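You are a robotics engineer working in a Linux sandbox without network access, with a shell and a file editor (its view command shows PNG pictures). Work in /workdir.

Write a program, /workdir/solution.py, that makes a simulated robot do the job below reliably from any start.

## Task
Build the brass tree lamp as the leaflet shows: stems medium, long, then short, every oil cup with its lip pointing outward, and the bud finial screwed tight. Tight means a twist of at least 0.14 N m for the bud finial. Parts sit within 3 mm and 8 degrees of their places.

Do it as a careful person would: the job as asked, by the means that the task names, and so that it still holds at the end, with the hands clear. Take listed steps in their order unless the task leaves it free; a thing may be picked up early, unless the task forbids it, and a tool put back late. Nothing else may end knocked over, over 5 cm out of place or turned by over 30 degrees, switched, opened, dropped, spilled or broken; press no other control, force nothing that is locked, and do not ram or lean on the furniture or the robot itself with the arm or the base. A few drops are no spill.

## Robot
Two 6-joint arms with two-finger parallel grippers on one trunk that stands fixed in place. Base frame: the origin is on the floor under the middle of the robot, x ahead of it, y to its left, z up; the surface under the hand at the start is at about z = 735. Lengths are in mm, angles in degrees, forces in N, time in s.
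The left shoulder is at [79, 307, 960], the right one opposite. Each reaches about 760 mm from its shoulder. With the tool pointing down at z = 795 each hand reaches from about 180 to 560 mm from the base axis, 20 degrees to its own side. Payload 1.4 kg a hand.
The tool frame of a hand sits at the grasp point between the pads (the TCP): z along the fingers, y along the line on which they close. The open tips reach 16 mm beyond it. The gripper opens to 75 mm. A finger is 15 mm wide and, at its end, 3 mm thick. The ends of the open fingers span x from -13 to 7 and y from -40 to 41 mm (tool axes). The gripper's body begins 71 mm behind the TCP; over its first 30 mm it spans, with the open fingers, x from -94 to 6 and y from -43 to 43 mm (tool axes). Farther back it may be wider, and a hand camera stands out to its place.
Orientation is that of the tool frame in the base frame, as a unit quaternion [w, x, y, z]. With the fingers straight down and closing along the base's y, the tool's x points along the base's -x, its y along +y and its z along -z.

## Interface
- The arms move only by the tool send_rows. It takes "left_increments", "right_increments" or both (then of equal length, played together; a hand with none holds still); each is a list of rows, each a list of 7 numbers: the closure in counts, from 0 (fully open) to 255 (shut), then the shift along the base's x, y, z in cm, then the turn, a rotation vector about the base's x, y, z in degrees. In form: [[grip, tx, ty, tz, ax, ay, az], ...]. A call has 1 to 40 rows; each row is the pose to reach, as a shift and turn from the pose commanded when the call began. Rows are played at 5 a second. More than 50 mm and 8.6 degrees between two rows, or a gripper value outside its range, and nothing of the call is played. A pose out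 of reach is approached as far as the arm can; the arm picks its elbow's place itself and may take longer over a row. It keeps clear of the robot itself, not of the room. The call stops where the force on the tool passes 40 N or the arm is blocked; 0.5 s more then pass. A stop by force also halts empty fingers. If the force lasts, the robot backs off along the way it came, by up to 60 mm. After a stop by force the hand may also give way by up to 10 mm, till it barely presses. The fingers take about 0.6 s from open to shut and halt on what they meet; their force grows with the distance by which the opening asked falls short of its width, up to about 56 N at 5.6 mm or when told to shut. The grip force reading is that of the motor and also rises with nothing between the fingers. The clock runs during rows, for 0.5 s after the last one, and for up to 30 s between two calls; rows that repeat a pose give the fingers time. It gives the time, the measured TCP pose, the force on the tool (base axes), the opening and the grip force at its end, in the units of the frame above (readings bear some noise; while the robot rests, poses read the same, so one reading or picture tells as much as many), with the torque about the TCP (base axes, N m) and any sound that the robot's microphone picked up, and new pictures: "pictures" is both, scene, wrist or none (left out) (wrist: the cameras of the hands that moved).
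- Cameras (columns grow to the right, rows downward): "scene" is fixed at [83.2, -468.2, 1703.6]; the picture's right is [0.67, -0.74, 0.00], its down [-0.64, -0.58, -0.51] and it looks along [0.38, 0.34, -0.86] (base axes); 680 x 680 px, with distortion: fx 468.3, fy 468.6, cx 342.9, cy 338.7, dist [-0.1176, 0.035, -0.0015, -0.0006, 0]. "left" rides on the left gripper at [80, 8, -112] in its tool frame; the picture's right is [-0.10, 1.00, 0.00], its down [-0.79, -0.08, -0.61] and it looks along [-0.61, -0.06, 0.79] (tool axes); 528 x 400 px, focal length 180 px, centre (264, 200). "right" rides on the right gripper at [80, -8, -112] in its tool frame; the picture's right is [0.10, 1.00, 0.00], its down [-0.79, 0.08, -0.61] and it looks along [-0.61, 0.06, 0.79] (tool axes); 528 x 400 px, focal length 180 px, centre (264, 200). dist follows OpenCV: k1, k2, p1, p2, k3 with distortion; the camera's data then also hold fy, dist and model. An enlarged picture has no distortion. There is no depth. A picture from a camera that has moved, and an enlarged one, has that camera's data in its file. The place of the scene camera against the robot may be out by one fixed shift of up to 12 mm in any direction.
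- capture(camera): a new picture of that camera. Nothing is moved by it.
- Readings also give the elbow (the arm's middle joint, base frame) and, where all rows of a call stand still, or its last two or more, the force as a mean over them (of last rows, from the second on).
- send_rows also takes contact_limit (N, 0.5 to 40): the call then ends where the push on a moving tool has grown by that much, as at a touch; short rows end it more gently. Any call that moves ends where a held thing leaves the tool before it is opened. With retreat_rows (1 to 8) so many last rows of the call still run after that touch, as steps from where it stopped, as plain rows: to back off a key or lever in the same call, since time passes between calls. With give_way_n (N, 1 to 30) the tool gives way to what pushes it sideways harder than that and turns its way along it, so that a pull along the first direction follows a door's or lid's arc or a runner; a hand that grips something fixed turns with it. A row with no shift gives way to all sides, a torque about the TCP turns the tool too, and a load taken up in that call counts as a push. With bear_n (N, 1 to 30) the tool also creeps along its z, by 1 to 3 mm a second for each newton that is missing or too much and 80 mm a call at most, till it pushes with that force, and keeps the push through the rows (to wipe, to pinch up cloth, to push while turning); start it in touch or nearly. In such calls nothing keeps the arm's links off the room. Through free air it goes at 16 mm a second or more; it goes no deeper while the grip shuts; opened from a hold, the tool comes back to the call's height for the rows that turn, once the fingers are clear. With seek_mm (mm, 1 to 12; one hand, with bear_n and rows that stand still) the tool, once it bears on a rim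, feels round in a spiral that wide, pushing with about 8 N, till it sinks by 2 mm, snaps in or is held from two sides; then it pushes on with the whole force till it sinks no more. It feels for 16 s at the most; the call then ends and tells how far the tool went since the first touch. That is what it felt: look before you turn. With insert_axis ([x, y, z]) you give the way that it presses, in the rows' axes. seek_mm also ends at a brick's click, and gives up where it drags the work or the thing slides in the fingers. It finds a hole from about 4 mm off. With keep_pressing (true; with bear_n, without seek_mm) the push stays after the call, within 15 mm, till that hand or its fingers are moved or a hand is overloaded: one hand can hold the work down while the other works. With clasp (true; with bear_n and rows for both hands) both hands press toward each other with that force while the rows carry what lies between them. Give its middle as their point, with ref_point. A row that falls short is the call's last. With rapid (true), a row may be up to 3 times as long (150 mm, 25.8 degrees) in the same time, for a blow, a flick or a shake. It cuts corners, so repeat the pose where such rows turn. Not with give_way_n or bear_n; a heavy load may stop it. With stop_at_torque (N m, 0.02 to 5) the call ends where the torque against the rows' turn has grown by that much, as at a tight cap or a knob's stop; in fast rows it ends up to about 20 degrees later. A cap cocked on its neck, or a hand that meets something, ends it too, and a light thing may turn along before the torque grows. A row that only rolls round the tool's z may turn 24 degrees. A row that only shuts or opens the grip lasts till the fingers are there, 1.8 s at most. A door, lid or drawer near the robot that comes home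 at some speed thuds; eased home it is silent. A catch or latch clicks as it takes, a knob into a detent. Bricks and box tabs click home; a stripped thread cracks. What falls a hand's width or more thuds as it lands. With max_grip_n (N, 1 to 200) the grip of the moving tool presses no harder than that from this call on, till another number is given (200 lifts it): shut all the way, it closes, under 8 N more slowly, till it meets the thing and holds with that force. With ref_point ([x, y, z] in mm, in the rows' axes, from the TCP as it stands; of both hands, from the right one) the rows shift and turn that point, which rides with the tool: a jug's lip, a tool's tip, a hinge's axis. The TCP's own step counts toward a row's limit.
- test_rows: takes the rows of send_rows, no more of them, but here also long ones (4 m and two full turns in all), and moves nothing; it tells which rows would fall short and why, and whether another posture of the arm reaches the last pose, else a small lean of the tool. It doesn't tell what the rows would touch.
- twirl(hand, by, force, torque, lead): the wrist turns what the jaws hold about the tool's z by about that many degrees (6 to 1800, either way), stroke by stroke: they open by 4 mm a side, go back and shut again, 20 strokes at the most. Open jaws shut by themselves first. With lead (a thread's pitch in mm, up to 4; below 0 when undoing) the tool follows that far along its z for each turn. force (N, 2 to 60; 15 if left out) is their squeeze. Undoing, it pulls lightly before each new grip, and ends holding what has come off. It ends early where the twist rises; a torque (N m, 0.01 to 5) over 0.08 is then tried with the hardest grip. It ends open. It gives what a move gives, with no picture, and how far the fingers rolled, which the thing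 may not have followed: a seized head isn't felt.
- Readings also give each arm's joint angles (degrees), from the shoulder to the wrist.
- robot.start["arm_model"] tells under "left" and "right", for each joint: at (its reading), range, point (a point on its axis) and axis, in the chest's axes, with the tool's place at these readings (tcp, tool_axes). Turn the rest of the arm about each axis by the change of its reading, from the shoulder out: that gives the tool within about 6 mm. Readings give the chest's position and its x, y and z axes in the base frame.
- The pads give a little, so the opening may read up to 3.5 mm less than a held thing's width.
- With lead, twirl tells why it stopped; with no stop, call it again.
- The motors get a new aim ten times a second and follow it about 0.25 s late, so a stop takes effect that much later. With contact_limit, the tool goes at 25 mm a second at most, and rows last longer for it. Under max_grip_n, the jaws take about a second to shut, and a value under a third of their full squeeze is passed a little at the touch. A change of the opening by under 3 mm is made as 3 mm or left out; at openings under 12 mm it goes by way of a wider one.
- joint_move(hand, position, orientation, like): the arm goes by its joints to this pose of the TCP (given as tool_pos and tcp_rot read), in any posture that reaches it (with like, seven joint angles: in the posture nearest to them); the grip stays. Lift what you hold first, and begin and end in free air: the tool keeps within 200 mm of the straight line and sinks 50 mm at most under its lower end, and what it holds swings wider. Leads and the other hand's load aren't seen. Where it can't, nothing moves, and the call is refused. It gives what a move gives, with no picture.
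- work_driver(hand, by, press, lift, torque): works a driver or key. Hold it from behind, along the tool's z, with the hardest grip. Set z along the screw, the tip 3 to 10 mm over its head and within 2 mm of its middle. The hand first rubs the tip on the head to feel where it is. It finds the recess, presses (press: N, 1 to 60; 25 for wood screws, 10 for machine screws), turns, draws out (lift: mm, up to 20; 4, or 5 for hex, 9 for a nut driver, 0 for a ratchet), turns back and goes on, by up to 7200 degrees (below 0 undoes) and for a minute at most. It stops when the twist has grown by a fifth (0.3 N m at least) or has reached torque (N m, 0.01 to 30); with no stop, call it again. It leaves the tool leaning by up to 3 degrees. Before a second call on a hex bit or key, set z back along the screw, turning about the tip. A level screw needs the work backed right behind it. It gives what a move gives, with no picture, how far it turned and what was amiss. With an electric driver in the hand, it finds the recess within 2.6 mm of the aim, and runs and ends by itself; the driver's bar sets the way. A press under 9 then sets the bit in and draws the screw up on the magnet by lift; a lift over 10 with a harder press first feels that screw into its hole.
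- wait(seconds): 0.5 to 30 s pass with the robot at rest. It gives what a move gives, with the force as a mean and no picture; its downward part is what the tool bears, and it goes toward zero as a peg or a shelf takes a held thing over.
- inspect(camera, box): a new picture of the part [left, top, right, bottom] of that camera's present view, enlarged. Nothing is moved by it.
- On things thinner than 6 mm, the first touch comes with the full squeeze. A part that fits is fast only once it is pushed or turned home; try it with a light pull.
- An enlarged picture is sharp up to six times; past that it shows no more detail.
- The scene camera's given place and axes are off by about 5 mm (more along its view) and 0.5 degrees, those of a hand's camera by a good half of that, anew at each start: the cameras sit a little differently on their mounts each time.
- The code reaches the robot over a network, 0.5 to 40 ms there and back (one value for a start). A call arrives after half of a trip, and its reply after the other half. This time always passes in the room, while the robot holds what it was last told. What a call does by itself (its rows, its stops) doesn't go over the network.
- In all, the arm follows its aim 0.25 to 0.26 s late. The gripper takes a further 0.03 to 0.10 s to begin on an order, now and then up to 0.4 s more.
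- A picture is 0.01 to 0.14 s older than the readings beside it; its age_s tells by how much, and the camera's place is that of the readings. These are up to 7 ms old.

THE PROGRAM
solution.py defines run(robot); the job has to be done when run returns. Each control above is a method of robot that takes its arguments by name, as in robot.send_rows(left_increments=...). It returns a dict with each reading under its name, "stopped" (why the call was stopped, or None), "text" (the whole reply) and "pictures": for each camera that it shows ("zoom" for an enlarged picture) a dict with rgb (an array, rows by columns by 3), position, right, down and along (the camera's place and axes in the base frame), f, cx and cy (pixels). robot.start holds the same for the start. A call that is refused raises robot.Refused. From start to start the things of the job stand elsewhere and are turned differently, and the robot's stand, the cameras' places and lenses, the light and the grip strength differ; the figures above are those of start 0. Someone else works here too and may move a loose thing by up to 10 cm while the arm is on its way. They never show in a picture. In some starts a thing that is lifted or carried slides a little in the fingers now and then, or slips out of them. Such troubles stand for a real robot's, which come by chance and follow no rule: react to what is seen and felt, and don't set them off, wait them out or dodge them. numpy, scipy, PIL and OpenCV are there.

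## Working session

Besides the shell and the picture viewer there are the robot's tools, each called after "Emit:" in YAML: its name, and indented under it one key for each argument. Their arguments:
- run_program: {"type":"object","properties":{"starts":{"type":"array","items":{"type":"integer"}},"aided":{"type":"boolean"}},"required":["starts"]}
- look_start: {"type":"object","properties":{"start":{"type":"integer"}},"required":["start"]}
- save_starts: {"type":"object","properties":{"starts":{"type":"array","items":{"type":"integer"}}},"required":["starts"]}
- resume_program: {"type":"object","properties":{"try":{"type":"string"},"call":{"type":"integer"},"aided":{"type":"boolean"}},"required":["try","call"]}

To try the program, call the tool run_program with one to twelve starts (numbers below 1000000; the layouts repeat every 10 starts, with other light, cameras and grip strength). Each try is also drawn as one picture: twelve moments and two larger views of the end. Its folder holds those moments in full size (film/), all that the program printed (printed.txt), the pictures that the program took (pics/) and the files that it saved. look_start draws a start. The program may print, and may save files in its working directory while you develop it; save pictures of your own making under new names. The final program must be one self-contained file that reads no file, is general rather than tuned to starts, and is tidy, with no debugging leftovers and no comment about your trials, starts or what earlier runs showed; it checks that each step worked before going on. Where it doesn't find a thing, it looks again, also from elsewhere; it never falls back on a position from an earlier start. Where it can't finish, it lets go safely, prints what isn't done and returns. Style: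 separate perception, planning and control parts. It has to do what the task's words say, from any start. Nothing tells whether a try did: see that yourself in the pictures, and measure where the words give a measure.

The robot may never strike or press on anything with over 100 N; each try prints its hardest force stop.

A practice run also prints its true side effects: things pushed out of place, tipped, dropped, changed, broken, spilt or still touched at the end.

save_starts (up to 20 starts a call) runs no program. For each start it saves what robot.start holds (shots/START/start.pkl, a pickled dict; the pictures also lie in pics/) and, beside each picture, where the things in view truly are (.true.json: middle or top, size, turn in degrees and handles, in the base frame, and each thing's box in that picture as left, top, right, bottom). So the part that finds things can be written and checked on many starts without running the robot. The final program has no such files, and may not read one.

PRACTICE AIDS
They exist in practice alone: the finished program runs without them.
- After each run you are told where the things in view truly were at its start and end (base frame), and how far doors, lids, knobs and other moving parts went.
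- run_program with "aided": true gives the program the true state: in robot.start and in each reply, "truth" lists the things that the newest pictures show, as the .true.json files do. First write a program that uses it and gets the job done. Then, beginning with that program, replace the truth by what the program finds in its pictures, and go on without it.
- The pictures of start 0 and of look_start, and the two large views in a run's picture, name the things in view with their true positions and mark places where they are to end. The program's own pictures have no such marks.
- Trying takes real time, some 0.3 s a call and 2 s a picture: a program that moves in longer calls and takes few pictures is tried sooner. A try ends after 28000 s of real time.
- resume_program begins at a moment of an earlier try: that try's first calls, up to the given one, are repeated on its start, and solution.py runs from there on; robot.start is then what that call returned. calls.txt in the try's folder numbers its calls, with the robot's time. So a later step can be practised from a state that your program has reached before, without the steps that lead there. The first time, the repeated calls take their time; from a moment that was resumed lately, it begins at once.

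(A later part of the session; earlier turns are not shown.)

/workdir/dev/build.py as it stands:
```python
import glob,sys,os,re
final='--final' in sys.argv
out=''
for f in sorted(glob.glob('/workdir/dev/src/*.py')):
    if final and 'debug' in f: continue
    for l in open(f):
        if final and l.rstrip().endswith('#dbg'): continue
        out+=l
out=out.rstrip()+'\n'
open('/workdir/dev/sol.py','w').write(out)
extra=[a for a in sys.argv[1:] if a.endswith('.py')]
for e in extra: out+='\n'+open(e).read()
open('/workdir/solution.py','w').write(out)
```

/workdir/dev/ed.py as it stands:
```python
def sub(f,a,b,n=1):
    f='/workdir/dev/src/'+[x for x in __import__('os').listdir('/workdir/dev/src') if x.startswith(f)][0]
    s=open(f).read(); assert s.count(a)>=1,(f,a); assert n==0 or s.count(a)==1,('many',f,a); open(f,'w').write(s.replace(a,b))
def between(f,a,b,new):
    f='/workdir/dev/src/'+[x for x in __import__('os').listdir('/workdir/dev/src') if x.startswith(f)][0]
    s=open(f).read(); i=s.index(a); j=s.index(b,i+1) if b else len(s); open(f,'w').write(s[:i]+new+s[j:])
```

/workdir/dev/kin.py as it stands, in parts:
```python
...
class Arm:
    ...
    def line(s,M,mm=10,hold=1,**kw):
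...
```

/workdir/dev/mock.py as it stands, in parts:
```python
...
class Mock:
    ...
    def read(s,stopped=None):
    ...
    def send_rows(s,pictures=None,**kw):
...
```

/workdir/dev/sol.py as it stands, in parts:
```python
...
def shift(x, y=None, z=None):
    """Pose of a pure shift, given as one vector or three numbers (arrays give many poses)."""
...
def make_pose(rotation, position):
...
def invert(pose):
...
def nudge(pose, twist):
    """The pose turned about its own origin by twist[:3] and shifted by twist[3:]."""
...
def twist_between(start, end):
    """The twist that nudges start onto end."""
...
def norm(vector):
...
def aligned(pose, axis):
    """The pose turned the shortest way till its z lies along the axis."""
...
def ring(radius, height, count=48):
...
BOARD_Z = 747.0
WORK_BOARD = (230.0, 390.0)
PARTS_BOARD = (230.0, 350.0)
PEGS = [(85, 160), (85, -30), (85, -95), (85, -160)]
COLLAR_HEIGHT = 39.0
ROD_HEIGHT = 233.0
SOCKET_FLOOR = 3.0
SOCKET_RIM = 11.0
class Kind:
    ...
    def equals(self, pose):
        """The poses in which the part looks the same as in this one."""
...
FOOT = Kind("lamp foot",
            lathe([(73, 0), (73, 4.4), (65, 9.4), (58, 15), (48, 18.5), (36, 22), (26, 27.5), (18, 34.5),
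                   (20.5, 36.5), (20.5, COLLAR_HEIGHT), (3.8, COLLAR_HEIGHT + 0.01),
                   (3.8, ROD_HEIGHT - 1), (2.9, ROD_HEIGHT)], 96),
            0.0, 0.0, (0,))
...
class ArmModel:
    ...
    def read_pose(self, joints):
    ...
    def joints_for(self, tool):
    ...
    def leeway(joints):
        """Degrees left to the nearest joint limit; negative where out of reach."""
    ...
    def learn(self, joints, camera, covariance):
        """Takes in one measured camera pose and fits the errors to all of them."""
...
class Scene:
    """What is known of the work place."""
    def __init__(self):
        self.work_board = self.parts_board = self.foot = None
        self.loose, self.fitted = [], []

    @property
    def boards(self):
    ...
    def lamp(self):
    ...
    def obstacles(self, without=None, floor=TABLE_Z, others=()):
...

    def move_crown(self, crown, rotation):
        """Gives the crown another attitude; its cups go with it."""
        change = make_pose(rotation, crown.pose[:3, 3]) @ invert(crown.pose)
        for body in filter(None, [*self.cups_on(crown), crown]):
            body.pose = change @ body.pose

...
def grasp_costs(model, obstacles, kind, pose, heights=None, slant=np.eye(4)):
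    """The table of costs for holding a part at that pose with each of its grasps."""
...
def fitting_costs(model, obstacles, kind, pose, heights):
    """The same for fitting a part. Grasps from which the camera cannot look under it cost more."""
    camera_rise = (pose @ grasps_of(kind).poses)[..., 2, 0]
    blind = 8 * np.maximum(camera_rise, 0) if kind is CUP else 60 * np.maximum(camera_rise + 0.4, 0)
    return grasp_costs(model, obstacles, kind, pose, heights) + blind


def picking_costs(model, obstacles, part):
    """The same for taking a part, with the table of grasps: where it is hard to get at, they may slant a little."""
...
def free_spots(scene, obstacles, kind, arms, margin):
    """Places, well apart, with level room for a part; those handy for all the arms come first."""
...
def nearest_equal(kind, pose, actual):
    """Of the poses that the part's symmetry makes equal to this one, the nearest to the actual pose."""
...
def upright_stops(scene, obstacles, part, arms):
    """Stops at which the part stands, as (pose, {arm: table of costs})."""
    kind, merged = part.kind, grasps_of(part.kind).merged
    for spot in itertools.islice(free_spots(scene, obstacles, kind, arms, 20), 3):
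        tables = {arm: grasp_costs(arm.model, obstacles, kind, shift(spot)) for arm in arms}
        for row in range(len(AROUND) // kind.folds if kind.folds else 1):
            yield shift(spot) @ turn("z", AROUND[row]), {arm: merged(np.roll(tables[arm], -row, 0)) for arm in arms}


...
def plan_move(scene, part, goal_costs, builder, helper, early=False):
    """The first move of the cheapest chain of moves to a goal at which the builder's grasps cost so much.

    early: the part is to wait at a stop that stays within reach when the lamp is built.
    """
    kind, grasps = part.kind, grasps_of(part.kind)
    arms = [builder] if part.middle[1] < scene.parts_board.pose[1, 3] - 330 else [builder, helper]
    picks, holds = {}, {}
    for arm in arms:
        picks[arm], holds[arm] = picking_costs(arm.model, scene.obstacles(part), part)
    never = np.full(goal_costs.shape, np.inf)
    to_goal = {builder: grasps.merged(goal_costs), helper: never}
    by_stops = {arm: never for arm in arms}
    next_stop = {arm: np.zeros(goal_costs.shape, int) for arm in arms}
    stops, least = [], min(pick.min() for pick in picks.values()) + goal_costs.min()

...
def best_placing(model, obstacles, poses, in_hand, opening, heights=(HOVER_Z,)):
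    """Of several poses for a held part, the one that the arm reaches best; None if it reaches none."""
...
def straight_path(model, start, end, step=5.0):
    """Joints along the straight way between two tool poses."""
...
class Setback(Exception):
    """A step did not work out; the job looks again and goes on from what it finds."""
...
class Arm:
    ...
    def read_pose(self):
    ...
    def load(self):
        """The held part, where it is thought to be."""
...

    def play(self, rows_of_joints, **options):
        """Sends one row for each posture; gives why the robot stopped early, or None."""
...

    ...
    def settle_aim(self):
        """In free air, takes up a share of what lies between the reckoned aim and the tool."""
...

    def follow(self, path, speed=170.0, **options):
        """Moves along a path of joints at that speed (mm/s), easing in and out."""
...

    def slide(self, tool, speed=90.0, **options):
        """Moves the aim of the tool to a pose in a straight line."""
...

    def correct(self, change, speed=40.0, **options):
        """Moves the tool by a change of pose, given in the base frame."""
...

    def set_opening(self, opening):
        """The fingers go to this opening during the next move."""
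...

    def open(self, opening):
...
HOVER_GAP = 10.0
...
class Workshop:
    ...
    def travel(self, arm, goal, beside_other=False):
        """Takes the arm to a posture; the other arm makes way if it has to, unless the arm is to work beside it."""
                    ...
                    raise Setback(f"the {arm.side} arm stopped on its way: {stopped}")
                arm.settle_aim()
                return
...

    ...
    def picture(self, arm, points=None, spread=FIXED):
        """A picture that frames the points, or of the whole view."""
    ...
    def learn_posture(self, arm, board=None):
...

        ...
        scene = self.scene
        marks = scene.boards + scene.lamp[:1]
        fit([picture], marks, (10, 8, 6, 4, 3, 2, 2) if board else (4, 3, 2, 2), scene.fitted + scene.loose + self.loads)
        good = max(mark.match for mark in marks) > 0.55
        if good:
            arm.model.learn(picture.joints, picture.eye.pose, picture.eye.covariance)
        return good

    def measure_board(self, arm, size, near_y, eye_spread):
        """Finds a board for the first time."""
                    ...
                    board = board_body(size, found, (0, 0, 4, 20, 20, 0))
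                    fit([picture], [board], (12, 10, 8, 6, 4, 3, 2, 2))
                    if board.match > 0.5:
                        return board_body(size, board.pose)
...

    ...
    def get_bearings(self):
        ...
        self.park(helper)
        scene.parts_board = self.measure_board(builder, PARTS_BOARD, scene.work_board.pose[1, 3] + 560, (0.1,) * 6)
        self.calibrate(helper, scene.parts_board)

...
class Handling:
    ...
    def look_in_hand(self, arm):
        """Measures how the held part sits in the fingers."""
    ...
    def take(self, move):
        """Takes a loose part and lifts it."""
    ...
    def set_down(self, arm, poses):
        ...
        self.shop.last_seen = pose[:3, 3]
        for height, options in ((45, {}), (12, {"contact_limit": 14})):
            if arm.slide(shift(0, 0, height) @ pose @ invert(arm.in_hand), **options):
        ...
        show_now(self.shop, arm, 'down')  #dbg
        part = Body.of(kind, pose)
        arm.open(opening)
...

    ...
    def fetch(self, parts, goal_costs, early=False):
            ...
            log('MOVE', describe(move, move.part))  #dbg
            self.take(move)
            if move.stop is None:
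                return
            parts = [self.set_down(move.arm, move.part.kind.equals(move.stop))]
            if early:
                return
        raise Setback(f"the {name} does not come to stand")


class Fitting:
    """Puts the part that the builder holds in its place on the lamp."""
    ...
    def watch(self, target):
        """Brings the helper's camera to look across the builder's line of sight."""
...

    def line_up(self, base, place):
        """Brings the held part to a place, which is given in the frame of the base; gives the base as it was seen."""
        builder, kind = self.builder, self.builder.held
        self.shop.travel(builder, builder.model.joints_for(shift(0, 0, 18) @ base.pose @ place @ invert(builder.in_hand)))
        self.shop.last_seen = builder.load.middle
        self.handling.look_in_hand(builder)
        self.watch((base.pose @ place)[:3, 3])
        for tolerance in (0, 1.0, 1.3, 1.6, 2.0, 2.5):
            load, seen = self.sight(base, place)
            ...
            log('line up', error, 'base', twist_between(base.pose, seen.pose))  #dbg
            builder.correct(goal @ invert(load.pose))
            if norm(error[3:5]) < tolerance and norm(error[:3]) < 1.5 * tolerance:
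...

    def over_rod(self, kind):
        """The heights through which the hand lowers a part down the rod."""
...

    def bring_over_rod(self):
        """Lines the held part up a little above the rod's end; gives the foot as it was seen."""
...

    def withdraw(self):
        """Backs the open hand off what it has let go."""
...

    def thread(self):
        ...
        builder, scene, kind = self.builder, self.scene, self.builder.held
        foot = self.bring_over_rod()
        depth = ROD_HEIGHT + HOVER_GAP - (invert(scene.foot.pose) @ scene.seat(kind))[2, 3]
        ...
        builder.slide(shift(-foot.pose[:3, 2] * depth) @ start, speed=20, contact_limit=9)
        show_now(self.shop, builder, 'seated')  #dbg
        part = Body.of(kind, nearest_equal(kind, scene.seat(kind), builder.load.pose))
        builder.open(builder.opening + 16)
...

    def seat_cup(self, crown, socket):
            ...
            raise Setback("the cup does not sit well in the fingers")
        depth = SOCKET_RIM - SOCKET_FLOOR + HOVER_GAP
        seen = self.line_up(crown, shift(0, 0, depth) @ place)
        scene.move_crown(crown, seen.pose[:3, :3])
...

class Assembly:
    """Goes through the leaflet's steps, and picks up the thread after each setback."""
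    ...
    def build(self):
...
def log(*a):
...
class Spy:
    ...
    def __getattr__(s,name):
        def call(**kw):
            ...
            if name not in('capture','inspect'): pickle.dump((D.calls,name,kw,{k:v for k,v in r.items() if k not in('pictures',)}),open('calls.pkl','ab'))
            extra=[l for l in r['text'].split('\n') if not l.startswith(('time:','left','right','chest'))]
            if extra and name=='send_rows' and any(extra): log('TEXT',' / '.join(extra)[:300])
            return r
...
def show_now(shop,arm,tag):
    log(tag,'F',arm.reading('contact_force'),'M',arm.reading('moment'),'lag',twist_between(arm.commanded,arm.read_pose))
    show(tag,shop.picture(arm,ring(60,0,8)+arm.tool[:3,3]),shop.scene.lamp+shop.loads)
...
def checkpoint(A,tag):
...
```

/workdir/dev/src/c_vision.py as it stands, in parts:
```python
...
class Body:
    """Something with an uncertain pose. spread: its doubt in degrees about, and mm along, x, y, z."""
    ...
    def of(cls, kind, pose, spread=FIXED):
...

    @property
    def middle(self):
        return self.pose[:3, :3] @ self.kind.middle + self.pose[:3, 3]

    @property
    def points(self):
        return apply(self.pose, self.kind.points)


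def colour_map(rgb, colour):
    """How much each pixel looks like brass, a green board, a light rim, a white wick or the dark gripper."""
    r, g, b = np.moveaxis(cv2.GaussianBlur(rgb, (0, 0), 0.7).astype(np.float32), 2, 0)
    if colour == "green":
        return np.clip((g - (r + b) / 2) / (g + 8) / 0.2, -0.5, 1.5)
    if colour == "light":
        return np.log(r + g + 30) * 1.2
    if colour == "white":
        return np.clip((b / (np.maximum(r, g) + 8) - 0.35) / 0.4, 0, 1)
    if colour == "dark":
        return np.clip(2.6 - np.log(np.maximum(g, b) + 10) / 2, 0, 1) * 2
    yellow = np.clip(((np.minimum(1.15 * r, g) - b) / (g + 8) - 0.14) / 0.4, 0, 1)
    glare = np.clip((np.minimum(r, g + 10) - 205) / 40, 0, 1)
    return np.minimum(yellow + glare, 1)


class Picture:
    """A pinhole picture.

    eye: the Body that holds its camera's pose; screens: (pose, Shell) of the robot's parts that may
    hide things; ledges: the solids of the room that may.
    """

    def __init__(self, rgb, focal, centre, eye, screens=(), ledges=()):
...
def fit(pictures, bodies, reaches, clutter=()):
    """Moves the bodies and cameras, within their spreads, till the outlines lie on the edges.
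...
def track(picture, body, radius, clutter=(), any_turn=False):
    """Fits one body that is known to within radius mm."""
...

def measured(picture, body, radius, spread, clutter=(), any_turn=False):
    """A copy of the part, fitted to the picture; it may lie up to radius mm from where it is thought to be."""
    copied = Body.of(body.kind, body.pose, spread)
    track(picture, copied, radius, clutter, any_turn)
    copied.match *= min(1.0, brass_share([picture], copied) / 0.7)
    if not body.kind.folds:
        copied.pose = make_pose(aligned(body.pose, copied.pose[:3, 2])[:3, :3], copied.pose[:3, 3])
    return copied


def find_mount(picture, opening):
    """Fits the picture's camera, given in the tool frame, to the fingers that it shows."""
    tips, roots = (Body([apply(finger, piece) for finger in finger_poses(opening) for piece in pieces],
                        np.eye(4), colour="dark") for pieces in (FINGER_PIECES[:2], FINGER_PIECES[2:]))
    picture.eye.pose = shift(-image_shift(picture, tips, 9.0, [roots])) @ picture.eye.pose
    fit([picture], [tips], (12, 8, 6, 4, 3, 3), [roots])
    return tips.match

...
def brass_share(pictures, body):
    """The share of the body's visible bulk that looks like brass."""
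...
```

```bash
cd /workdir/dev; python3 - <<'E'
from ed import *
between('c_','def measured','def find_mount','''def measured(picture, body, radius, spread, clutter=(), any_turn=False):
    """A copy of the part, fitted to the picture; it may lie up to radius mm from where it is thought to be."""
    copies = []
    for way, share in [(np.zeros(3), 1.0)] + [(way, 0.4) for way in ring(radius * 0.6, 0, 5)]:
        copied = Body.of(body.kind, shift(way) @ body.pose, spread)
        track(picture, copied, radius * share, clutter, any_turn)
        copied.match *= min(1.0, brass_share([picture], copied) / 0.7)
        copies.append(copied)
        if copied.match > 0.7:
            break
    best = max(copies, key=lambda copied: copied.match + 0.04 * (copied is copies[0]))
    if not body.kind.folds:
        best.pose = make_pose(aligned(body.pose, best.pose[:3, 2])[:3, :3], best.pose[:3, 3])
    return best


''')
sub('b_','WORK_BOARD = (230.0, 390.0)\nPARTS_BOARD = (230.0, 350.0)','WORK_BOARD = (228.0, 388.0)\nPARTS_BOARD = (228.0, 346.5)')
sub('b_','COLLAR_HEIGHT = 39.0','COLLAR_HEIGHT = 40.0')
sub('b_','SOCKET_FLOOR = 3.0','SOCKET_FLOOR = 4.0')
between('e_','    def play(','    def follow(','''    @property
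    def lag(self):
        """The twist from the aim to the tool. The joints are soft, so it tells of loads and touches."""
        return twist_between(self.commanded, self.read_pose)

    def play(self, rows_of_joints, **options):
        """Sends one row for each posture; gives why the robot stopped early, or None."""
        poses = self.model.read_pose(np.asarray(rows_of_joints))
        for first in range(0, len(poses), 40):
            batch = poses[first:first + 40]
            twists = twist_between(self.commanded, batch)
            rows = np.c_[np.full(len(twists), self.closure), twists[:, 3:] / 10, twists[:, :3]]
            try:
                self.reply = self.robot.send_rows(**{f"{self.side}_increments": rows.tolist()}, pictures="none",
                                                  max_grip_n=self.squeeze, **options)
            except self.robot.Refused as refusal:
                raise Setback(f"the robot refused a move: {refusal}") from refusal
            stopped = self.reply["stopped"]
            self.commanded = self.read_pose if stopped else batch[-1]
            if self.held and self.opening < 10:
                kind, self.held = self.held, None
                raise Setback(f"the {kind.name} slipped out of the fingers")
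            if stopped:
                return stopped
        return None

    def trust_reading(self):
        """With an empty hand in free air, a lag means that the robot aims elsewhere than was reckoned."""
        if not self.held and (norm(self.lag[3:]) > 2.8 or norm(self.lag[:3]) > 0.9):
            self.commanded = nudge(self.commanded, 0.8 * self.lag)

''')
between('e_','    def slide(','    def set_opening','''    def aim_at(self, tool, speed, **options):
        """Moves the aim of the tool to a pose in a straight line."""
        path = straight_path(self.model, self.model.tool(self.aim), tool)
        if self.model.leeway(path).min() < min(self.model.leeway(path[0]), 0) - 0.5:
            raise Setback("a pose is out of reach")
        return self.follow(path, speed, **options)

    def slide(self, tool, speed=90.0, **options):
        """Moves the tool to a pose in a straight line; the arm's droop under a load is made up for."""
        droop = twist_between(self.model.tool(self.aim), self.tool) if self.held else np.zeros(6)
        return self.aim_at(nudge(tool, -droop), speed, **options)

    def push(self, way, speed):
        """Moves the aim along a way; gives how far the tool came along it."""
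        start = self.tool
        self.aim_at(shift(way) @ self.model.tool(self.aim), speed)
        return (self.tool - start)[:3, 3] @ way / norm(way)

    def relax(self):
        """Hands the load over to what it rests on, so that the hand will not spring up when it opens."""
        self.aim_at(self.tool, 25.0)

''')
sub('f_','arm.settle_aim()','arm.trust_reading()')
sub('f_','''                    fit([picture], [board], (12, 10, 8, 6, 4, 3, 2, 2))
''','''                    fit([picture], [board] + self.scene.boards, (12, 10, 8, 6, 4, 3, 2, 2), self.scene.lamp)
''')
sub('f_','560, (0.1,) * 6)','560, (0.2,) * 3 + (1.0,) * 3)')
sub('f_','''        marks = scene.boards + scene.lamp[:1]
''','''        marks = scene.boards + [Body.of(FOOT, foot.pose, (0, 0, 0, 1.5, 1.5, 0)) for foot in scene.lamp[:1]]
''')
sub('f_','''            arm.model.learn(picture.joints, picture.eye.pose, picture.eye.covariance)
''','''            arm.model.learn(picture.joints, picture.eye.pose, picture.eye.covariance)
        if scene.foot and arm is self.builder and min(marks[0].match, marks[-1].match) > 0.6:
            scene.move_lamp((marks[-1].pose - scene.foot.pose)[:3, 3] / 2)
''')
sub('d_','''    def move_crown(''','''    def move_lamp(self, way):
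        for body in self.lamp:
            body.pose = shift(way) @ body.pose

    def move_crown(''')
sub('d_','''        self.loose, self.fitted = [], []
''','''        self.loose, self.fitted = [], []
        self.failed_grasps = []
''')
sub('d_','''    for spot in itertools.islice(free_spots(scene, obstacles, kind, arms, 20), 3):
''','''    spots = list(itertools.islice(free_spots(scene, obstacles, kind, arms, 20), 12))
    for spot in spots[:2] + [spot for spot in spots[2:] if spot[2] == BOARD_Z][:2]:
''')
sub('d_','''        picks[arm], holds[arm] = picking_costs(arm.model, scene.obstacles(part), part)
''','''        picks[arm], holds[arm] = picking_costs(arm.model, scene.obstacles(part), part)
        tools = part.pose @ holds[arm]
        for failed in scene.failed_grasps:
            alike = (norm(tools[..., :3, :3] - failed[:3, :3]).sum(-1) < 0.9) & (norm((tools - failed)[..., :3, 3]) < 30)
            picks[arm] += 5 * alike
''')
sub('d_','''    return grasp_costs(model, obstacles, kind, pose, heights) + blind''','''    return 2 * grasp_costs(model, obstacles, kind, pose, heights) + blind''')
# handling
between('g_','        for height, options in ((45, {})','        part = Body.of(kind, pose)','''        for height in (45, 14):
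            tool = shift(0, 0, height) @ pose @ invert(arm.in_hand)
            if arm.slide(tool) or norm((arm.tool - tool)[:3, 3]) > 6:
                raise Setback(f"something is in the way of the {kind.name}")
        self.look_in_hand(arm)
        pose = nearest_equal(kind, pose, arm.load.pose)
        arm.slide(shift(0, 0, 8) @ pose @ invert(arm.in_hand), speed=40)
        arm.slide(shift(0, 0, -3) @ pose @ invert(arm.in_hand), speed=20)
        arm.relax()
        show_now(self.shop, arm, 'down')  #dbg
''')
sub('g_','''            self.take(move)
''','''            try:
                self.take(move)
            except Setback:
                self.scene.failed_grasps.append(move.part.pose @ move.grasp)
                raise
''')
sub('g_','builder.correct(goal @ invert(load.pose))','builder.aim_at(nudge(builder.model.tool(builder.aim), twist_between(builder.tool, goal @ invert(builder.in_hand))), 40)')
sub('g_','''        self.shop.travel(builder, builder.model.joints_for(shift(0, 0, 18) @ base.pose @ place @ invert(builder.in_hand)))
        self.shop.last_seen = builder.load.middle
        self.handling.look_in_hand(builder)
        self.watch((base.pose @ place)[:3, 3])
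''','''''')
sub('g_','''    def line_up(self, base, place):
        """Brings the held part to a place, which is given in the frame of the base; gives the base as it was seen."""
''','''    def approach(self, base, place):
        """Brings the held part near a place, which is given in the frame of the base."""
        builder = self.builder
        self.shop.travel(builder, builder.model.joints_for(shift(0, 0, 22) @ base.pose @ place @ invert(builder.in_hand)))
        self.shop.last_seen = builder.load.middle
        self.handling.look_in_hand(builder)
        builder.slide(shift(0, 0, 6) @ base.pose @ place @ invert(builder.in_hand), 40)
        self.watch((base.pose @ place)[:3, 3])

    def insert(self, base, place, depth):
        """Lines the held part up at the place and lowers it by the depth; gives the base as it was seen."""
        builder = self.builder
        self.approach(base, place)
        for _ in range(3):
            seen = self.line_up(base, place)
            down = -seen.pose[:3, 2]
            went = builder.push(down * (depth + 2), 18)
            log('inserted %.1f of %.1f' % (went, depth))  #dbg
            show_now(self.shop, builder, 'entered')  #dbg
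            if went > depth - 3.5:
                return seen
            builder.push(-down * (depth + 2), 30)
        raise Setback(f"the {builder.held.name} does not go into its place")

    def line_up(self, base, place):
        """Steers the held part to the place by sight; gives the base as it was seen."""
''')
between('g_','    def bring_over_rod','    def withdraw','''    def place_over_rod(self):
        """Where the held part is to be lined up, a little above the rod's end, in the frame of the foot."""
        builder, scene, kind = self.builder, self.scene, self.builder.held
        seat = best_placing(builder.model, scene.obstacles(), kind.equals(scene.seat(kind)), builder.in_hand,
                            builder.opening + 16, self.over_rod(kind))
        if seat is None:
            raise Setback(f"the {kind.name} does not sit well in the fingers")
        if seat[2, 2] < 0:
            seat, builder.in_hand = seat @ kind.flip, builder.in_hand @ kind.flip
        place = invert(scene.foot.pose) @ seat
        place[2, 3] = ROD_HEIGHT + HOVER_GAP
        return place

''')
between('g_','        foot = self.bring_over_rod()',"        show_now(self.shop, builder, 'seated')",'''        down = -self.insert(scene.foot, self.place_over_rod(), HOVER_GAP + 14).pose[:3, 2]
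        builder.push(down * (builder.load.pose[2, 3] - scene.seat(kind)[2, 3] - 12), 50)
        show_now(self.shop, builder, 'low')  #dbg
        builder.push(down * 16, 18)
        builder.relax()
''')
between('g_','        seen = self.line_up(crown',"        show_now(self.shop, builder, 'seated')  #dbg\n        cup",'''        seen = self.insert(crown, shift(0, 0, depth) @ place, depth)
        scene.move_crown(crown, seen.pose[:3, :3])
        builder.relax()
''')
sub('g_','depth = SOCKET_RIM - SOCKET_FLOOR + HOVER_GAP','depth = SOCKET_RIM - SOCKET_FLOOR + 6')
sub('y_',"'lag',twist_between(arm.commanded,arm.read_pose))","'lag',arm.lag)")
sub('y_',"""            extra=[l for l in r['text'].split('\\n') if not l.startswith(('time:','left','right','chest'))]""","""            extra=[l for l in r['text'].split('\\n') if not l.startswith(('time:','left','right','chest','stopped'))]""")
E
grep -n "correct(" src/*.py; cat > x2.py <<'E'
def screw_on(self):
    f=self.fitting; p=f.place_over_rod(); f.approach(self.scene.foot,p); f.line_up(self.scene.foot,p); self.place=p; checkpoint(self,'finial over rod'); raise SystemExit
Assembly.screw_on=screw_on
def run(robot):
    A=Assembly(Spy(robot))
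    try: A.build()
    except SystemExit: pass
    except Exception:
        import traceback; log(traceback.format_exc()); print(traceback.format_exc()[-300:])
E
cd ..; python3 dev/build.py dev/x2.py; (timeout 400 python3 dev/mock.py 0 > /tmp/m0.txt 2>&1 &  timeout 400 python3 dev/mock.py 3 > /tmp/m3.txt 2>&1; wait); grep -v "MOCK grip\|set down" /tmp/m0.txt | tail -20;  grep -v "MOCK grip\|set down" /tmp/m3.txt | tail -20; grep -h "MOVE" /tmp/mock0/log.txt /tmp/mock3/log.txt | grep -v cup
```

```text
   MOCK on rod medium stem off [-0.23  0.62 -1.36] tilt 0.4 yaw -156
   MOCK on rod four-armed crown off [ 0.12 -0.5  -0.44] tilt 0.1 yaw -135
   MOCK in socket [-0.12  0.02 -0.14  0.19 -0.31 -0.86]
   MOCK in socket [ 0.08  0.15  0.23  1.31  0.46 -0.55]
   MOCK in socket [ 0.48  0.26  0.05 -0.25  0.99 -1.91]
   MOCK in socket [ 0.04  0.26 -0.46 -0.79 -0.69 -2.46]
   MOCK on rod long stem off [0.07 0.29 0.38] tilt 0.2 yaw -16
   MOCK on rod three-armed crown off [-1.03 -0.03 -0.79] tilt 0.2 yaw 120
   MOCK in socket [ 0.14 -0.02 -0.24  1.36 -0.59 -1.16]
   MOCK in socket [ 0.25  0.34 -6.36  0.2  -0.65 -2.42]
   MOCK COLLISION -0.1 left [366.03 307.18 770.76]
   MOCK COLLISION -1.6 left [366.04 307.19 767.19]
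   MOCK COLLISION -1.6 left [366.04 307.19 767.19]
   MOCK COLLISION -1.6 left [366.04 307.19 767.19]
   MOCK COLLISION -1.6 left [366.04 307.19 767.19]
   MOCK in socket [ 0.53  0.35 -1.81 -0.54 -0.07 -2.84]
   MOCK on rod short stem off [ 0.45 -0.2  -0.74] tilt 0.2 yaw -141
mock time 751.9000000000252 cpu 83.989726757
   MOCK on rod medium stem off [-1.    0.01 -1.52] tilt 0.2 yaw -28
   MOCK on rod four-armed crown off [-0.56  0.16 -2.54] tilt 0.2 yaw -135
   MOCK in socket [ 0.1   0.23 -0.18 -0.32 -1.02 -2.69]
   MOCK in socket [-0.25  0.22 -0.8  -1.   -0.98 -2.99]
   MOCK COLLISION -2.5 right [332.66 194.6  763.82]
   MOCK COLLISION -6.0 right [332.66 194.58 760.27]
   MOCK COLLISION -6.0 right [332.66 194.58 760.27]
   MOCK COLLISION -6.0 right [332.66 194.58 760.27]
   MOCK COLLISION -6.0 right [332.66 194.58 760.27]
   MOCK in socket [ 0.19  0.03  0.08  0.23  0.21 -1.76]
   MOCK in socket [ 0.13 -0.14 -6.02  0.19 -0.56 -1.29]
   MOCK on rod long stem off [-1.22  1.09 -1.67] tilt 0.1 yaw -178
   MOCK on rod three-armed crown off [-0.7  -0.66 -2.96] tilt 0.1 yaw -0
   MOCK in socket [ 0.04  0.16 -0.25  0.75 -1.65 -1.99]
   MOCK in socket [ 0.27  0.47 -0.7  -0.45  0.99 -1.95]
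   MOCK in socket [ 0.69  0.49  0.1  -1.45  0.25 -2.88]
   MOCK on rod short stem off [-1.3   1.58 -2.44] tilt 0.4 yaw -65
mock time 647.4000000000076 cpu 73.906502209
[61 69s c32] MOVE medium stem(671,-355 t0) r c38 a=39 wp=39 az=-1 -> (340,-28 t0)
[83 98s c34] MOVE medium stem(340,-29 t0) r c19 a=16 wp=16 az=45 -> (388,92 t0)
[106 118s c35] MOVE medium stem(388,90 t0) r c10 a=57 wp=57 az=50 -> goal
[137 150s c37] MOVE bud finial(671,-273 t90) r c24 a=129 wp=40 az=8 -> (321,-46 t90)
[160 180s c39] MOVE four-armed crown(507,154 t0) r c13 a=57 wp=57 az=52 -> goal
[402 433s c62] MOVE long stem(643,-493 t90) r c16 a=-106 wp=26 az=-129 -> goal
[434 473s c64] MOVE three-armed crown(433,-476 t0) r c9 a=24 wp=24 az=10 -> goal
[631 686s c81] MOVE short stem(558,-455 t0) r c8 a=45 wp=45 az=-20 -> goal
[663 723s c82] MOVE bud finial(338,-29 t90) r c8 a=90 wp=1 az=44 -> goal
[61 71s c31] MOVE medium stem(613,-313 t0) r c41 a=45 wp=45 az=42 -> (388,-88 t0)
[83 97s c33] MOVE medium stem(388,-88 t0) r c19 a=32 wp=32 az=30 -> (388,128 t0)
[106 117s c34] MOVE medium stem(387,128 t0) r c10 a=57 wp=57 az=70 -> goal
[138 149s c37] MOVE bud finial(564,-218 t0) r c13 a=45 wp=45 az=0 -> (388,-88 t0)
[161 175s c39] MOVE four-armed crown(512,90 t0) r c13 a=57 wp=57 az=50 -> goal
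[317 353s c54] MOVE long stem(585,-480 t0) r c3 a=54 wp=54 az=-11 -> goal
[348 383s c56] MOVE three-armed crown(442,-534 t0) r c9 a=24 wp=24 az=-29 -> goal
[539 587s c70] MOVE short stem(566,-537 t0) r c8 a=32 wp=32 az=-30 -> goal
[573 619s c72] MOVE bud finial(389,-88 t0) r c8 a=45 wp=45 az=30 -> goal
```

```bash
cd /workdir
python3 - <<'E'
s=open('/workdir/dev/x2.py').read()
s=s.replace("    A=Assembly(Spy(robot))\n","    A=Assembly(Spy(robot))\n    if os.getcwd()[-1] in '18': Scene.cups_on=lambda s,c:[]\n")
open('/workdir/dev/x2.py','w').write(s)
E
python3 dev/build.py dev/x2.py
```

```text
(no output)
```

Emit:
run_program:
  starts: [0,3,1]
  aided: true

```text
start 0: the program ran to its end; ended at 748 s after 543 calls; force stops 0; side effects: none; picture: runs/012_start0/film.png
truly, at the start (base frame, mm): medium lamp stem middle [669.0, -376.0, 757.0], turned -153.0 degrees; four-armed crown middle [520.0, 140.0, 759.0], turned -90.0 degrees; brass oil cup middle [391.0, 344.0, 760.0], turned 2.0 degrees; brass oil cup middle [487.0, 366.0, 760.0], turned 100.0 degrees; brass oil cup middle [561.0, 360.0, 760.0], turned 110.0 degrees; brass oil cup middle [390.0, 212.0, 760.0], turned 175.0 degrees; long lamp stem middle [637.0, -515.0, 750.0], turned 88.0 degrees; three-armed crown middle [428.0, -476.0, 759.0], turned -12.0 degrees; brass oil cup middle [360.0, 303.0, 751.0], turned 46.0 degrees; brass oil cup middle [486.0, 275.0, 760.0], turned -110.0 degrees; brass oil cup middle [563.0, 272.0, 760.0], turned -30.0 degrees; short lamp stem middle [551.0, -473.0, 761.0], turned -163.0 degrees; bud finial middle [672.0, -294.0, 748.0], turned -57.0 degrees; green school t-shirt middle [423.0, 561.0, 769.0], its own corners (two of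 the hem, then the upper outer ends) [[436.0, 528.0, 745.0], [440.0, 554.0, 740.0], [508.0, 619.0, 740.0], [321.0, 534.0, 740.0]], the middle of its top edge [405.0, 605.0, 741.0], 22% lying open; washing basket middle [420.0, 555.0, 780.0], turned 0.0 degrees; lamp foot middle [478.0, -260.0, 863.0], turned -90.0 degrees
truly, at the end (base frame, mm): medium lamp stem middle [485.0, -259.0, 809.0], turned -149.0 degrees; four-armed crown middle [485.0, -259.0, 843.0], turned -180.0 degrees; brass oil cup middle [425.0, -320.0, 848.0], turned -137.0 degrees; brass oil cup middle [424.0, -200.0, 848.0], turned 136.0 degrees; brass oil cup middle [561.0, 360.0, 760.0], turned 110.0 degrees; brass oil cup middle [546.0, -198.0, 848.0], turned 45.0 degrees; long lamp stem middle [485.0, -259.0, 885.0], turned -98.0 degrees; three-armed crown middle [478.0, -247.0, 927.0], turned 31.0 degrees; brass oil cup middle [360.0, 303.0, 751.0], turned 46.0 degrees; brass oil cup middle [545.0, -319.0, 848.0], turned -45.0 degrees; brass oil cup middle [519.0, 79.0, 760.0], turned 61.0 degrees; short lamp stem middle [551.0, -473.0, 761.0], turned -163.0 degrees; bud finial middle [672.0, -294.0, 748.0], turned -57.0 degrees; lamp parts board middle [488.0, 230.0, 741.0], turned -90.0 degrees; leaflet middle [668.0, 220.0, 882.0], turned -90.0 degrees; lamp foot middle [485.0, -259.0, 863.0], turned -90.0 degrees
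Setback in fitting the medium stem: the medium stem slipped out of the fingers
Setback in filling the four-armed crown with cups: the oil cup is not where it was
Setback in filling the four-armed crown with cups: the oil cup slipped out of the fingers
Setback in filling the four-armed crown with cups: the oil cup is not where it was
Setback in fitting the long stem: the long stem needs another grasp
Setback in filling the three-armed crown with cups: the oil cup is not where it was
Setback in filling the three-armed crown with cups: the oil cup is not where it was
self.take(move)
    ~~~~~~~~~^^^^^^
  File "solution.py", line 1698, in take
    self.look_at(arm, part, 15)
    ~~~~~~~~~~~~^^^^^^^^^^^^^^^
  File "solution.py", line 1671, in look_at
    raise Setback(f"the {part.kind.name} is not where it was")
<run_path>.Setback: the oil cup is not where it was

start 3: the program ran to its end; ended at 544 s after 392 calls; force stops 0; side effects: gl wide cup1 is still touched; picture: runs/012_start3/film.png
truly, at the start (base frame, mm): medium lamp stem middle [622.0, -316.0, 757.0], turned 39.0 degrees; four-armed crown middle [520.0, 90.0, 759.0], turned -90.0 degrees; brass oil cup middle [370.0, 315.0, 760.0], turned -172.0 degrees; brass oil cup middle [455.0, 308.0, 760.0], turned 136.0 degrees; brass oil cup middle [561.0, 310.0, 760.0], turned 110.0 degrees; brass oil cup middle [389.0, 61.0, 760.0], turned 163.0 degrees; long lamp stem middle [592.0, -483.0, 777.0], turned 171.0 degrees; three-armed crown middle [461.0, -531.0, 759.0], turned -69.0 degrees; brass oil cup middle [349.0, 203.0, 747.0], turned -76.0 degrees; brass oil cup middle [469.0, 209.0, 760.0], turned 148.0 degrees; brass oil cup middle [563.0, 222.0, 760.0], turned -30.0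 degrees; short lamp stem middle [573.0, -540.0, 761.0], turned -90.0 degrees; bud finial middle [573.0, -220.0, 773.0], turned -90.0 degrees; green school t-shirt middle [423.0, 511.0, 769.0], its own corners (two of the hem, then the upper outer ends) [[436.0, 478.0, 745.0], [440.0, 504.0, 740.0], [508.0, 569.0, 740.0], [321.0, 484.0, 740.0]], the middle of its top edge [405.0, 555.0, 741.0], 22% lying open; washing basket middle [420.0, 505.0, 780.0], turned 0.0 degrees; lamp foot middle [478.0, -310.0, 863.0], turned -90.0 degrees
truly, at the end (base frame, mm): medium lamp stem middle [481.0, -310.0, 809.0], turned -59.0 degrees; four-armed crown middle [480.0, -311.0, 843.0], turned 174.0 degrees; brass oil cup middle [433.0, -248.0, 858.0], turned 124.0 degrees; brass oil cup middle [455.0, 308.0, 760.0], turned 136.0 degrees; brass oil cup middle [561.0, 310.0, 760.0], turned 110.0 degrees; brass oil cup middle [534.0, -378.0, 848.0], turned -54.0 degrees; long lamp stem middle [592.0, -483.0, 777.0], turned 171.0 degrees; three-armed crown middle [461.0, -531.0, 759.0], turned -69.0 degrees; brass oil cup middle [349.0, 203.0, 747.0], turned -76.0 degrees; brass oil cup middle [548.0, -256.0, 848.0], turned 38.0 degrees; brass oil cup middle [413.0, -365.0, 848.0], turned -141.0 degrees; short lamp stem middle [573.0, -540.0, 761.0], turned -90.0 degrees; bud finial middle [408.0, -83.0, 761.0], turned -67.0 degrees; lamp foot middle [480.0, -310.0, 863.0], turned -90.0 degrees; lamp work board middle [488.0, -380.0, 747.0], turned -90.0 degrees; leaflet middle [668.0, 170.0, 882.0], turned -90.0 degrees
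Setback in fitting the medium stem: the medium stem slipped out of the fingers
Setback in filling the four-armed crown with cups: the oil cup slipped out of the fingers
Setback in filling the four-armed crown with cups: the oil cup needs another grasp
Setback in filling the four-armed crown with cups: the oil cup needs another grasp
Setback in filling the four-armed crown with cups: the oil cup needs another grasp
Setback in filling the four-armed crown with cups: the oil cup needs another grasp
Setback in filling the four-armed crown with cups: the oil cup does not go into its place
^^^^^^^^^^^^^^
  File "solution.py", line 1909, in seat_cup
    seen = self.insert(crown, shift(0, 0, depth) @ place, depth)
  File "solution.py", line 1840, in insert
    raise Setback(f"the {builder.held.name} does not go into its place")
<run_path>.Setback: the oil cup does not go into its place

start 1: the program ran to its end; ended at 391 s after 293 calls; force stops 0; side effects: gl finial is still touched; picture: runs/012_start1/film.png
truly, at the start (base frame, mm): medium lamp stem middle [626.0, -260.0, 757.0], turned 176.0 degrees; four-armed crown middle [499.0, 242.0, 759.0], turned -90.0 degrees; brass oil cup middle [396.0, 462.0, 760.0], turned 60.0 degrees; brass oil cup middle [467.0, 468.0, 760.0], turned 100.0 degrees; brass oil cup middle [541.0, 463.0, 760.0], turned 110.0 degrees; brass oil cup middle [378.0, 207.0, 760.0], turned 30.0 degrees; long lamp stem middle [516.0, -315.0, 777.0], turned 2.0 degrees; three-armed crown middle [405.0, -378.0, 759.0], turned -77.0 degrees; brass oil cup middle [381.0, 315.0, 760.0], turned 158.0 degrees; brass oil cup middle [378.0, 381.0, 760.0], turned 0.0 degrees; brass oil cup middle [542.0, 374.0, 760.0],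 turned -30.0 degrees; short lamp stem middle [558.0, -461.0, 751.0], turned -176.0 degrees; bud finial middle [588.0, -143.0, 760.0], turned -126.0 degrees; lamp foot middle [478.0, -160.0, 863.0], turned -90.0 degrees; washing basket middle [420.0, 655.0, 780.0], turned 0.0 degrees; green school t-shirt middle [423.0, 661.0, 769.0], its own corners (two of the hem, then the upper outer ends) [[436.0, 628.0, 745.0], [440.0, 654.0, 740.0], [508.0, 719.0, 740.0], [321.0, 634.0, 740.0]], the middle of its top edge [405.0, 705.0, 741.0], 22% lying open
truly, at the end (base frame, mm): medium lamp stem middle [479.0, -159.0, 809.0], turned 155.0 degrees; four-armed crown middle [479.0, -160.0, 843.0], turned -179.0 degrees; brass oil cup middle [396.0, 462.0, 760.0], turned 60.0 degrees; brass oil cup middle [467.0, 468.0, 760.0], turned 100.0 degrees; brass oil cup middle [541.0, 463.0, 760.0], turned 110.0 degrees; brass oil cup middle [378.0, 207.0, 760.0], turned 30.0 degrees; long lamp stem middle [479.0, -160.0, 885.0], turned 37.0 degrees; three-armed crown middle [471.0, -147.0, 927.0], turned 30.0 degrees; brass oil cup middle [381.0, 315.0, 760.0], turned 158.0 degrees; brass oil cup middle [378.0, 381.0, 760.0], turned 0.0 degrees; brass oil cup middle [542.0, 374.0, 760.0], turned -30.0 degrees; short lamp stem middle [479.0, -160.0, 953.0], turned 78.0 degrees; bud finial middle [477.0, -161.0, 1017.0], turned 123.0 degrees; lamp foot middle [478.0, -160.0, 863.0], turned -90.0 degrees; lamp work board middle [488.0, -230.0, 747.0], turned -90.0 degrees
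Setback in fitting the four-armed crown: the bud finial is not where it was
```

```bash
cd /workdir; cat > dev/lg.sh <<'E'
#!/bin/bash
# usage: lg.sh run from to  (call numbers)
(sed 's/^/L /' $1/log.txt; [ -n "$4" ] && sed 's/^/M /' $1/moves.txt) | awk -v a=$2 -v b=$3 '{n=substr($2,2)+0; if(n>=a&&n<=b) print n, $0}' | sort -s -n -k1,1 | cut -d' ' -f3- | sed 's/  */ /g; s/\[ /[/g; s/ c[0-9]*\]/]/; s/ \]/]/g; s/stopped in row/row/' | grep -v "${SKIP:-fit learn_posture}" | cut -c1-${W:-175}
E
chmod +x dev/lg.sh; dev/lg.sh runs/012_start0 60 260
```

```text
[61 110s] found short stem [547.1 -478.76 760.73] tilt 0 yaw -1 match 0.96
[61 110s] found long stem [634.77 -523.79 748.96] tilt 89 yaw 114 match 0.86
[61 110s] found three-armed crown [420.47 -493.5 759.36] tilt 0 yaw 77 match 0.92
[61 110s] found bud finial [674.76 -300.51 744.74] tilt 94 yaw 149 match 0.75
[61 110s] found medium stem [668.39 -382.99 756.06] tilt 0 yaw 7 match 0.95
[61 110s] ==== CKPT fitting the medium stem
[61 110s] MOVE medium stem(668,-383 t0) r c38 a=45 wp=45 az=-3 -> (388,-88 t0)
[64 120s] look medium stem 0.92 [0.01 0.09 0. 1.37 -0.23 0.96]
[66 121s] look medium stem 0.82 [0.01 0.14 0. 1.5 -0.77 -0.32]
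[69 127s] gripped medium stem width 37.1 of 37.2 [-0.09 -0.03 0.02 -0.36 0.38 0.93]
[70 128s] STOPPED row 5 (right hand): the held thing left the tool; the commanded pose is now the measured one
[71 128s] in hand medium stem 0.00 [0.94 0.27 -0.94 -5.76 7. -5.33] width 21.2
[72 135s] SETBACK the medium stem slipped out of the fingers
[72 135s] ==== CKPT fitting the medium stem
[78 145s] found medium stem [659.06 -381.67 756.22] tilt 0 yaw 4 match 0.95
[78 145s] MOVE medium stem(659,-382 t0) r c38 a=39 wp=39 az=-6 -> (388,-88 t0)
[81 147s] look medium stem 0.92 [0.06 0.18 -0. 1.25 -0.16 0.93]
[83 149s] look medium stem 0.87 [-0.08 0.14 -0. 0.97 0.42 -0.44]
[86 154s] gripped medium stem width 36.0 of 37.2 [0.04 0.08 -0.08 0.07 -0.34 0.17]
[88 156s] in hand medium stem 0.79 [-0.18 -1.53 0.15 -1.37 0.1 -0.68] width 36.0
[93 165s] in hand medium stem 0.82 [0.23 5.33 -0.22 0.01 -0.01 0.6] width 36.0
[96 169s] down F [0.4 -0.2 0.9] M [-0.07 0.05 -0.05] lag [-0. 0. -0. -0.1 0.2 0.4]
[100 172s] look medium stem 0.91 [-0.04 0.04 0. 3.43 2.87 0.35]
[100 172s] MOVE medium stem(391,-85 t0) r c19 a=16 wp=16 az=30 -> (400,80 t0)
[103 174s] look medium stem 0.93 [-0.17 0.15 0. 0.5 -1.43 -1.8]
[105 176s] look medium stem 0.93 [0. 0.19 -0. -0.65 -0.52 0.62]
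[108 181s] gripped medium stem width 36.0 of 37.2 [0.22 0.1 -0.03 -0.26 0.82 0.59]
[110 183s] in hand medium stem 0.93 [0.19 -0.52 -0.05 0.3 -0.06 -1.69] width 36.0
[116 189s] in hand medium stem 0.89 [-0.08 -1.4 0.02 -0.08 -0.03 -0.41] width 36.0
[119 193s] down F [4.5 5.4 0.9] M [0. -0.06 0.02] lag [-0.11 -0.04 -0.01 -0.5 0.4 0.8]
[123 196s] look medium stem 0.96 [-0.13 -0.03 0. 0.42 1.9 1.33]
[123 196s] MOVE medium stem(400,82 t0) r c10 a=57 wp=57 az=45 -> goal
[126 199s] look medium stem 0.84 [0.38 0.12 -0. -2.21 -1.55 0.46]
[128 200s] look medium stem 0.74 [0.04 0.11 0. 0.22 0.25 -0.31]
[131 205s] gripped medium stem width 36.0 of 37.2 [-0.17 -0.13 -0.2 0.6 0.89 0.75]
[133 207s] in hand medium stem 0.84 [-0. -0.05 0.01 0.1 0.03 -1.05] width 36.0
[135 211s] in hand medium stem 0.88 [0.3 -1.1 -0.45 3.95 -0.3 3.01] width 36.0
[139 217s] sight 0.89 0.97 [0.11 0.03 0.31 0.11 0.14 -0.04]
[139 217s] line up [0.28 0.28 -0. 0.59 -0.08 -5.92] base [0.16 0.41 -0.08 -0.92 0.49 0.89]
[142 218s] sight 0.83 0.95 [-0.41 0.01 -0.23 0.07 0.04 -0.06]
[142 218s] line up [0.11 0.23 0. -0.5 0.06 -1.03] base [0.32 0.43 0.05 -1.4 1.07 -0.17]
[144 222s] inserted 25.8 of 24.0
[144 222s] entered F [1. 1. -1.6] M [0.02 0.07 0.04] lag [-0.31 2.1 0.34 -6.56 -0.08 -6.72]
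[146 226s] low F [0.1 -0.6 -0.3] M [0. 0.06 0.05] lag [-0.24 2.35 0.24 -6.48 0.54 -6.71]
[149 229s] seated F [-3.9 -0.7 3.5] M [0.04 -0.05 0.07] lag [-0.2 0.01 -0.11 0.1 0.5 0.7]
[154 232s] CHECK medium stem 0.71 0.69 [0.78 3.48 1.82 -1.26 0.54 -1.53]
[154 232s] ==== CKPT fitting the four-armed crown
[154 232s] behind short stem 2.2744769351589427 2.2744769351589427
[154 232s] behind long stem 2.8525417490522784 2.8525417490522784
[154 232s] behind three-armed crown 2.990764140939417 2.990764140939417
[154 232s] behind bud finial 20.97707927266573 21.85568280854264
[154 232s] MOVE four-armed crown(525,133 t0) r c14 a=57 wp=57 az=84 -> goal
[158 242s] look four-armed crown 0.97 [-0.06 -0.04 0.4 -2.94 4.44 1.77]
[160 244s] look four-armed crown 0.95 [0.25 -0.01 0.13 -0.66 0.26 0.49]
[163 249s] gripped four-armed crown width 26.1 of 27.0 [-0.2 -0.04 0.08 0.31 0.51 0.65]
[165 251s] in hand four-armed crown 0.77 [0.82 -0.26 0.43 0.36 0.24 -0.47] width 26.1
[167 255s] in hand four-armed crown 0.77 [3.06 -1. 2.3 3.08 -0.12 2.35] width 25.5
[171 261s] sight 0.87 0.90 [0.24 -0.02 0.09 -0.03 -0.06 0.01]
[171 261s] line up [-0.01 0.11 0.68 5.46 0.7 -4.63] base [-0.13 0.09 0.12 5.15 -0.12 1.21]
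[174 262s] sight 0.89 0.91 [-0.15 -0.12 -0.05 -0.06 -0. -0.1]
[174 262s] line up [0.22 0.2 -0.41 0.64 0.02 0.66] base [-0.05 0.05 0.14 5.62 0.03 1.46]
[176 266s] inserted 25.9 of 24.0
[176 266s] entered F [-0.3 0.2 -2.6] M [0. 0.05 0.02] lag [-0.37 3.49 0.16 -10.06 -0.32 -11.12]
[178 269s] low F [-0.6 -0.4 -1.7] M [0. 0.09 0.] lag [-0.37 3.64 0.16 -10.57 -0.07 -11.95]
[181 273s] seated F [-4.2 0.5 1.9] M [0. -0.15 -0.01] lag [-0.05 0.25 0.11 -0.2 1.2 0.]
[186 276s] CHECK four-armed crown 0.92 0.87 [-0.05 -0.15 -0.46 0.59 -0.13 -1.33]
[186 276s] ==== CKPT filling the four-armed crown with cups
[186 276s] MOVE oil cup(402,207 t0) l c14 a=32 wp=32 az=-6 -> (304,-4 t0)
[189 282s] look oil cup 0.97 [-0.17 -0.41 0.1 -1.67 1.87 0.6]
[191 283s] look oil cup 0.97 [-0.03 -0.08 -0.14 -0.4 0.8 -1.07]
[194 289s] gripped oil cup width 40.3 of 41.0 [0. 0.45 0.09 0.16 -0.27 0.7]
[196 291s] in hand oil cup 0.88 [-0.61 0.71 -0.7 1.89 0.25 -1.22] width 40.3
[201 296s] in hand oil cup 0.85 [-0.21 0.68 0.61 0.01 0.42 0.38] width 40.3
[204 300s] down F [-1.3 2.5 1.5] M [0. 0.01 -0.03] lag [0.14 0.17 -0.04 0.4 -0.6 0.9]
[208 303s] look oil cup 0.87 [-0.84 0.03 -0.54 1.58 -9.6 3.5]
[208 303s] MOVE oil cup(306,-13 t1) r c5 a=16 wp=15 az=79 -> goal
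[212 311s] look oil cup 0.50 [-0.4 -0.11 0.64 0.61 5.45 -5.61]
[212 311s] SETBACK the oil cup is not where it was
[212 311s] ==== CKPT filling the four-armed crown with cups
[218 316s] found oil cup [306.31 -10.24 747.79] tilt 0 yaw 100 match 0.81
[218 316s] MOVE oil cup(306,-10 t0) r c6 a=16 wp=16 az=-240 -> goal
[221 322s] look oil cup 0.78 [0.36 0.47 -0.57 -0.42 -2.09 4.39]
[223 324s] look oil cup 0.73 [0.04 0.27 -0.49 0.89 -1.15 -0.92]
[226 329s] gripped oil cup width 42.3 of 41.0 [-0.21 -0.25 0.06 0.51 1.45 0.92]
[228 331s] in hand oil cup 0.83 [-0.75 0.38 -2.4 1.34 -0.14 -0.27] width 42.3
[230 335s] in hand oil cup 0.55 [0.37 -0.28 1.5 -0.39 0.08 0.58] width 42.3
[234 341s] sight 0.76 0.83 [-0.8 0.97 0.14 0.34 0.29 -0.13]
[234 341s] line up [-0.22 -1.75 0.54 5.57 1.7 -2.37] base [-0.64 -0.17 0.21 3.54 1.57 2.59]
[237 342s] sight 0.73 0.80 [0.18 0.09 -0.2 -0.09 -0.17 -0.02]
[237 342s] line up [0.05 -0.63 -0.09 2.34 -0.51 1.68] base [-0.61 -0.49 0.18 4.6 2.05 2.08]
[240 343s] sight 0.71 0.84 [-0.05 0.1 0.02 0.07 0.02 -0.09]
[240 343s] line up [-0.07 0. -0.02 -1.85 -1.54 -2.36] base [-0.67 -0.57 0.22 4.55 1.49 1.82]
[243 345s] sight 0.71 0.81 [-0.03 -0.39 -0.49 -0.3 -0.06 0.27]
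[243 345s] line up [-0.5 0.5 -0.62 0.75 -1.64 1.42] base [-0.64 -0.37 -0. 4.88 0.27 2.45]
[246 346s] sight 0.70 0.86 [0.12 0.28 0.43 0.27 -0.01 -0.23]
[246 346s] line up [0.06 -0.06 0.2 -0.43 -0.62 -2.23] base [-0.6 -0.42 -0.03 4.75 -0.13 1.89]
[248 349s] inserted 14.3 of 13.0
[248 349s] entered F [-0.9 0.7 1.3] M [0.02 0.05 0.] lag [-0.11 0.52 -0.22 -0.5 1.01 1.98]
[250 350s] seated F [-5.9 -2.1 -0.4] M [0.02 0. -0.04] lag [-0.07 0.11 -0.05 -0.4 0.5 0.4]
[255 353s] CHECK cup 0.84 0.87 [-1.02 -0.85 -0.3 0. 0.63 2.] crown [0.02 0.72 -0.7 4.45 1.35 1.05]
[255 353s] ==== CKPT filling the four-armed crown with cups
[255 353s] MOVE oil cup(565,266 t0) l c14 a=32 wp=32 az=-33 -> (400,80 t0)
[258 359s] look oil cup 0.97 [-0.27 -0.15 1.01 0.61 1.42 3.67]
[260 360s] look oil cup 0.97 [-0.01 0.17 1.27 -0.52 0.85 -0.85]
```

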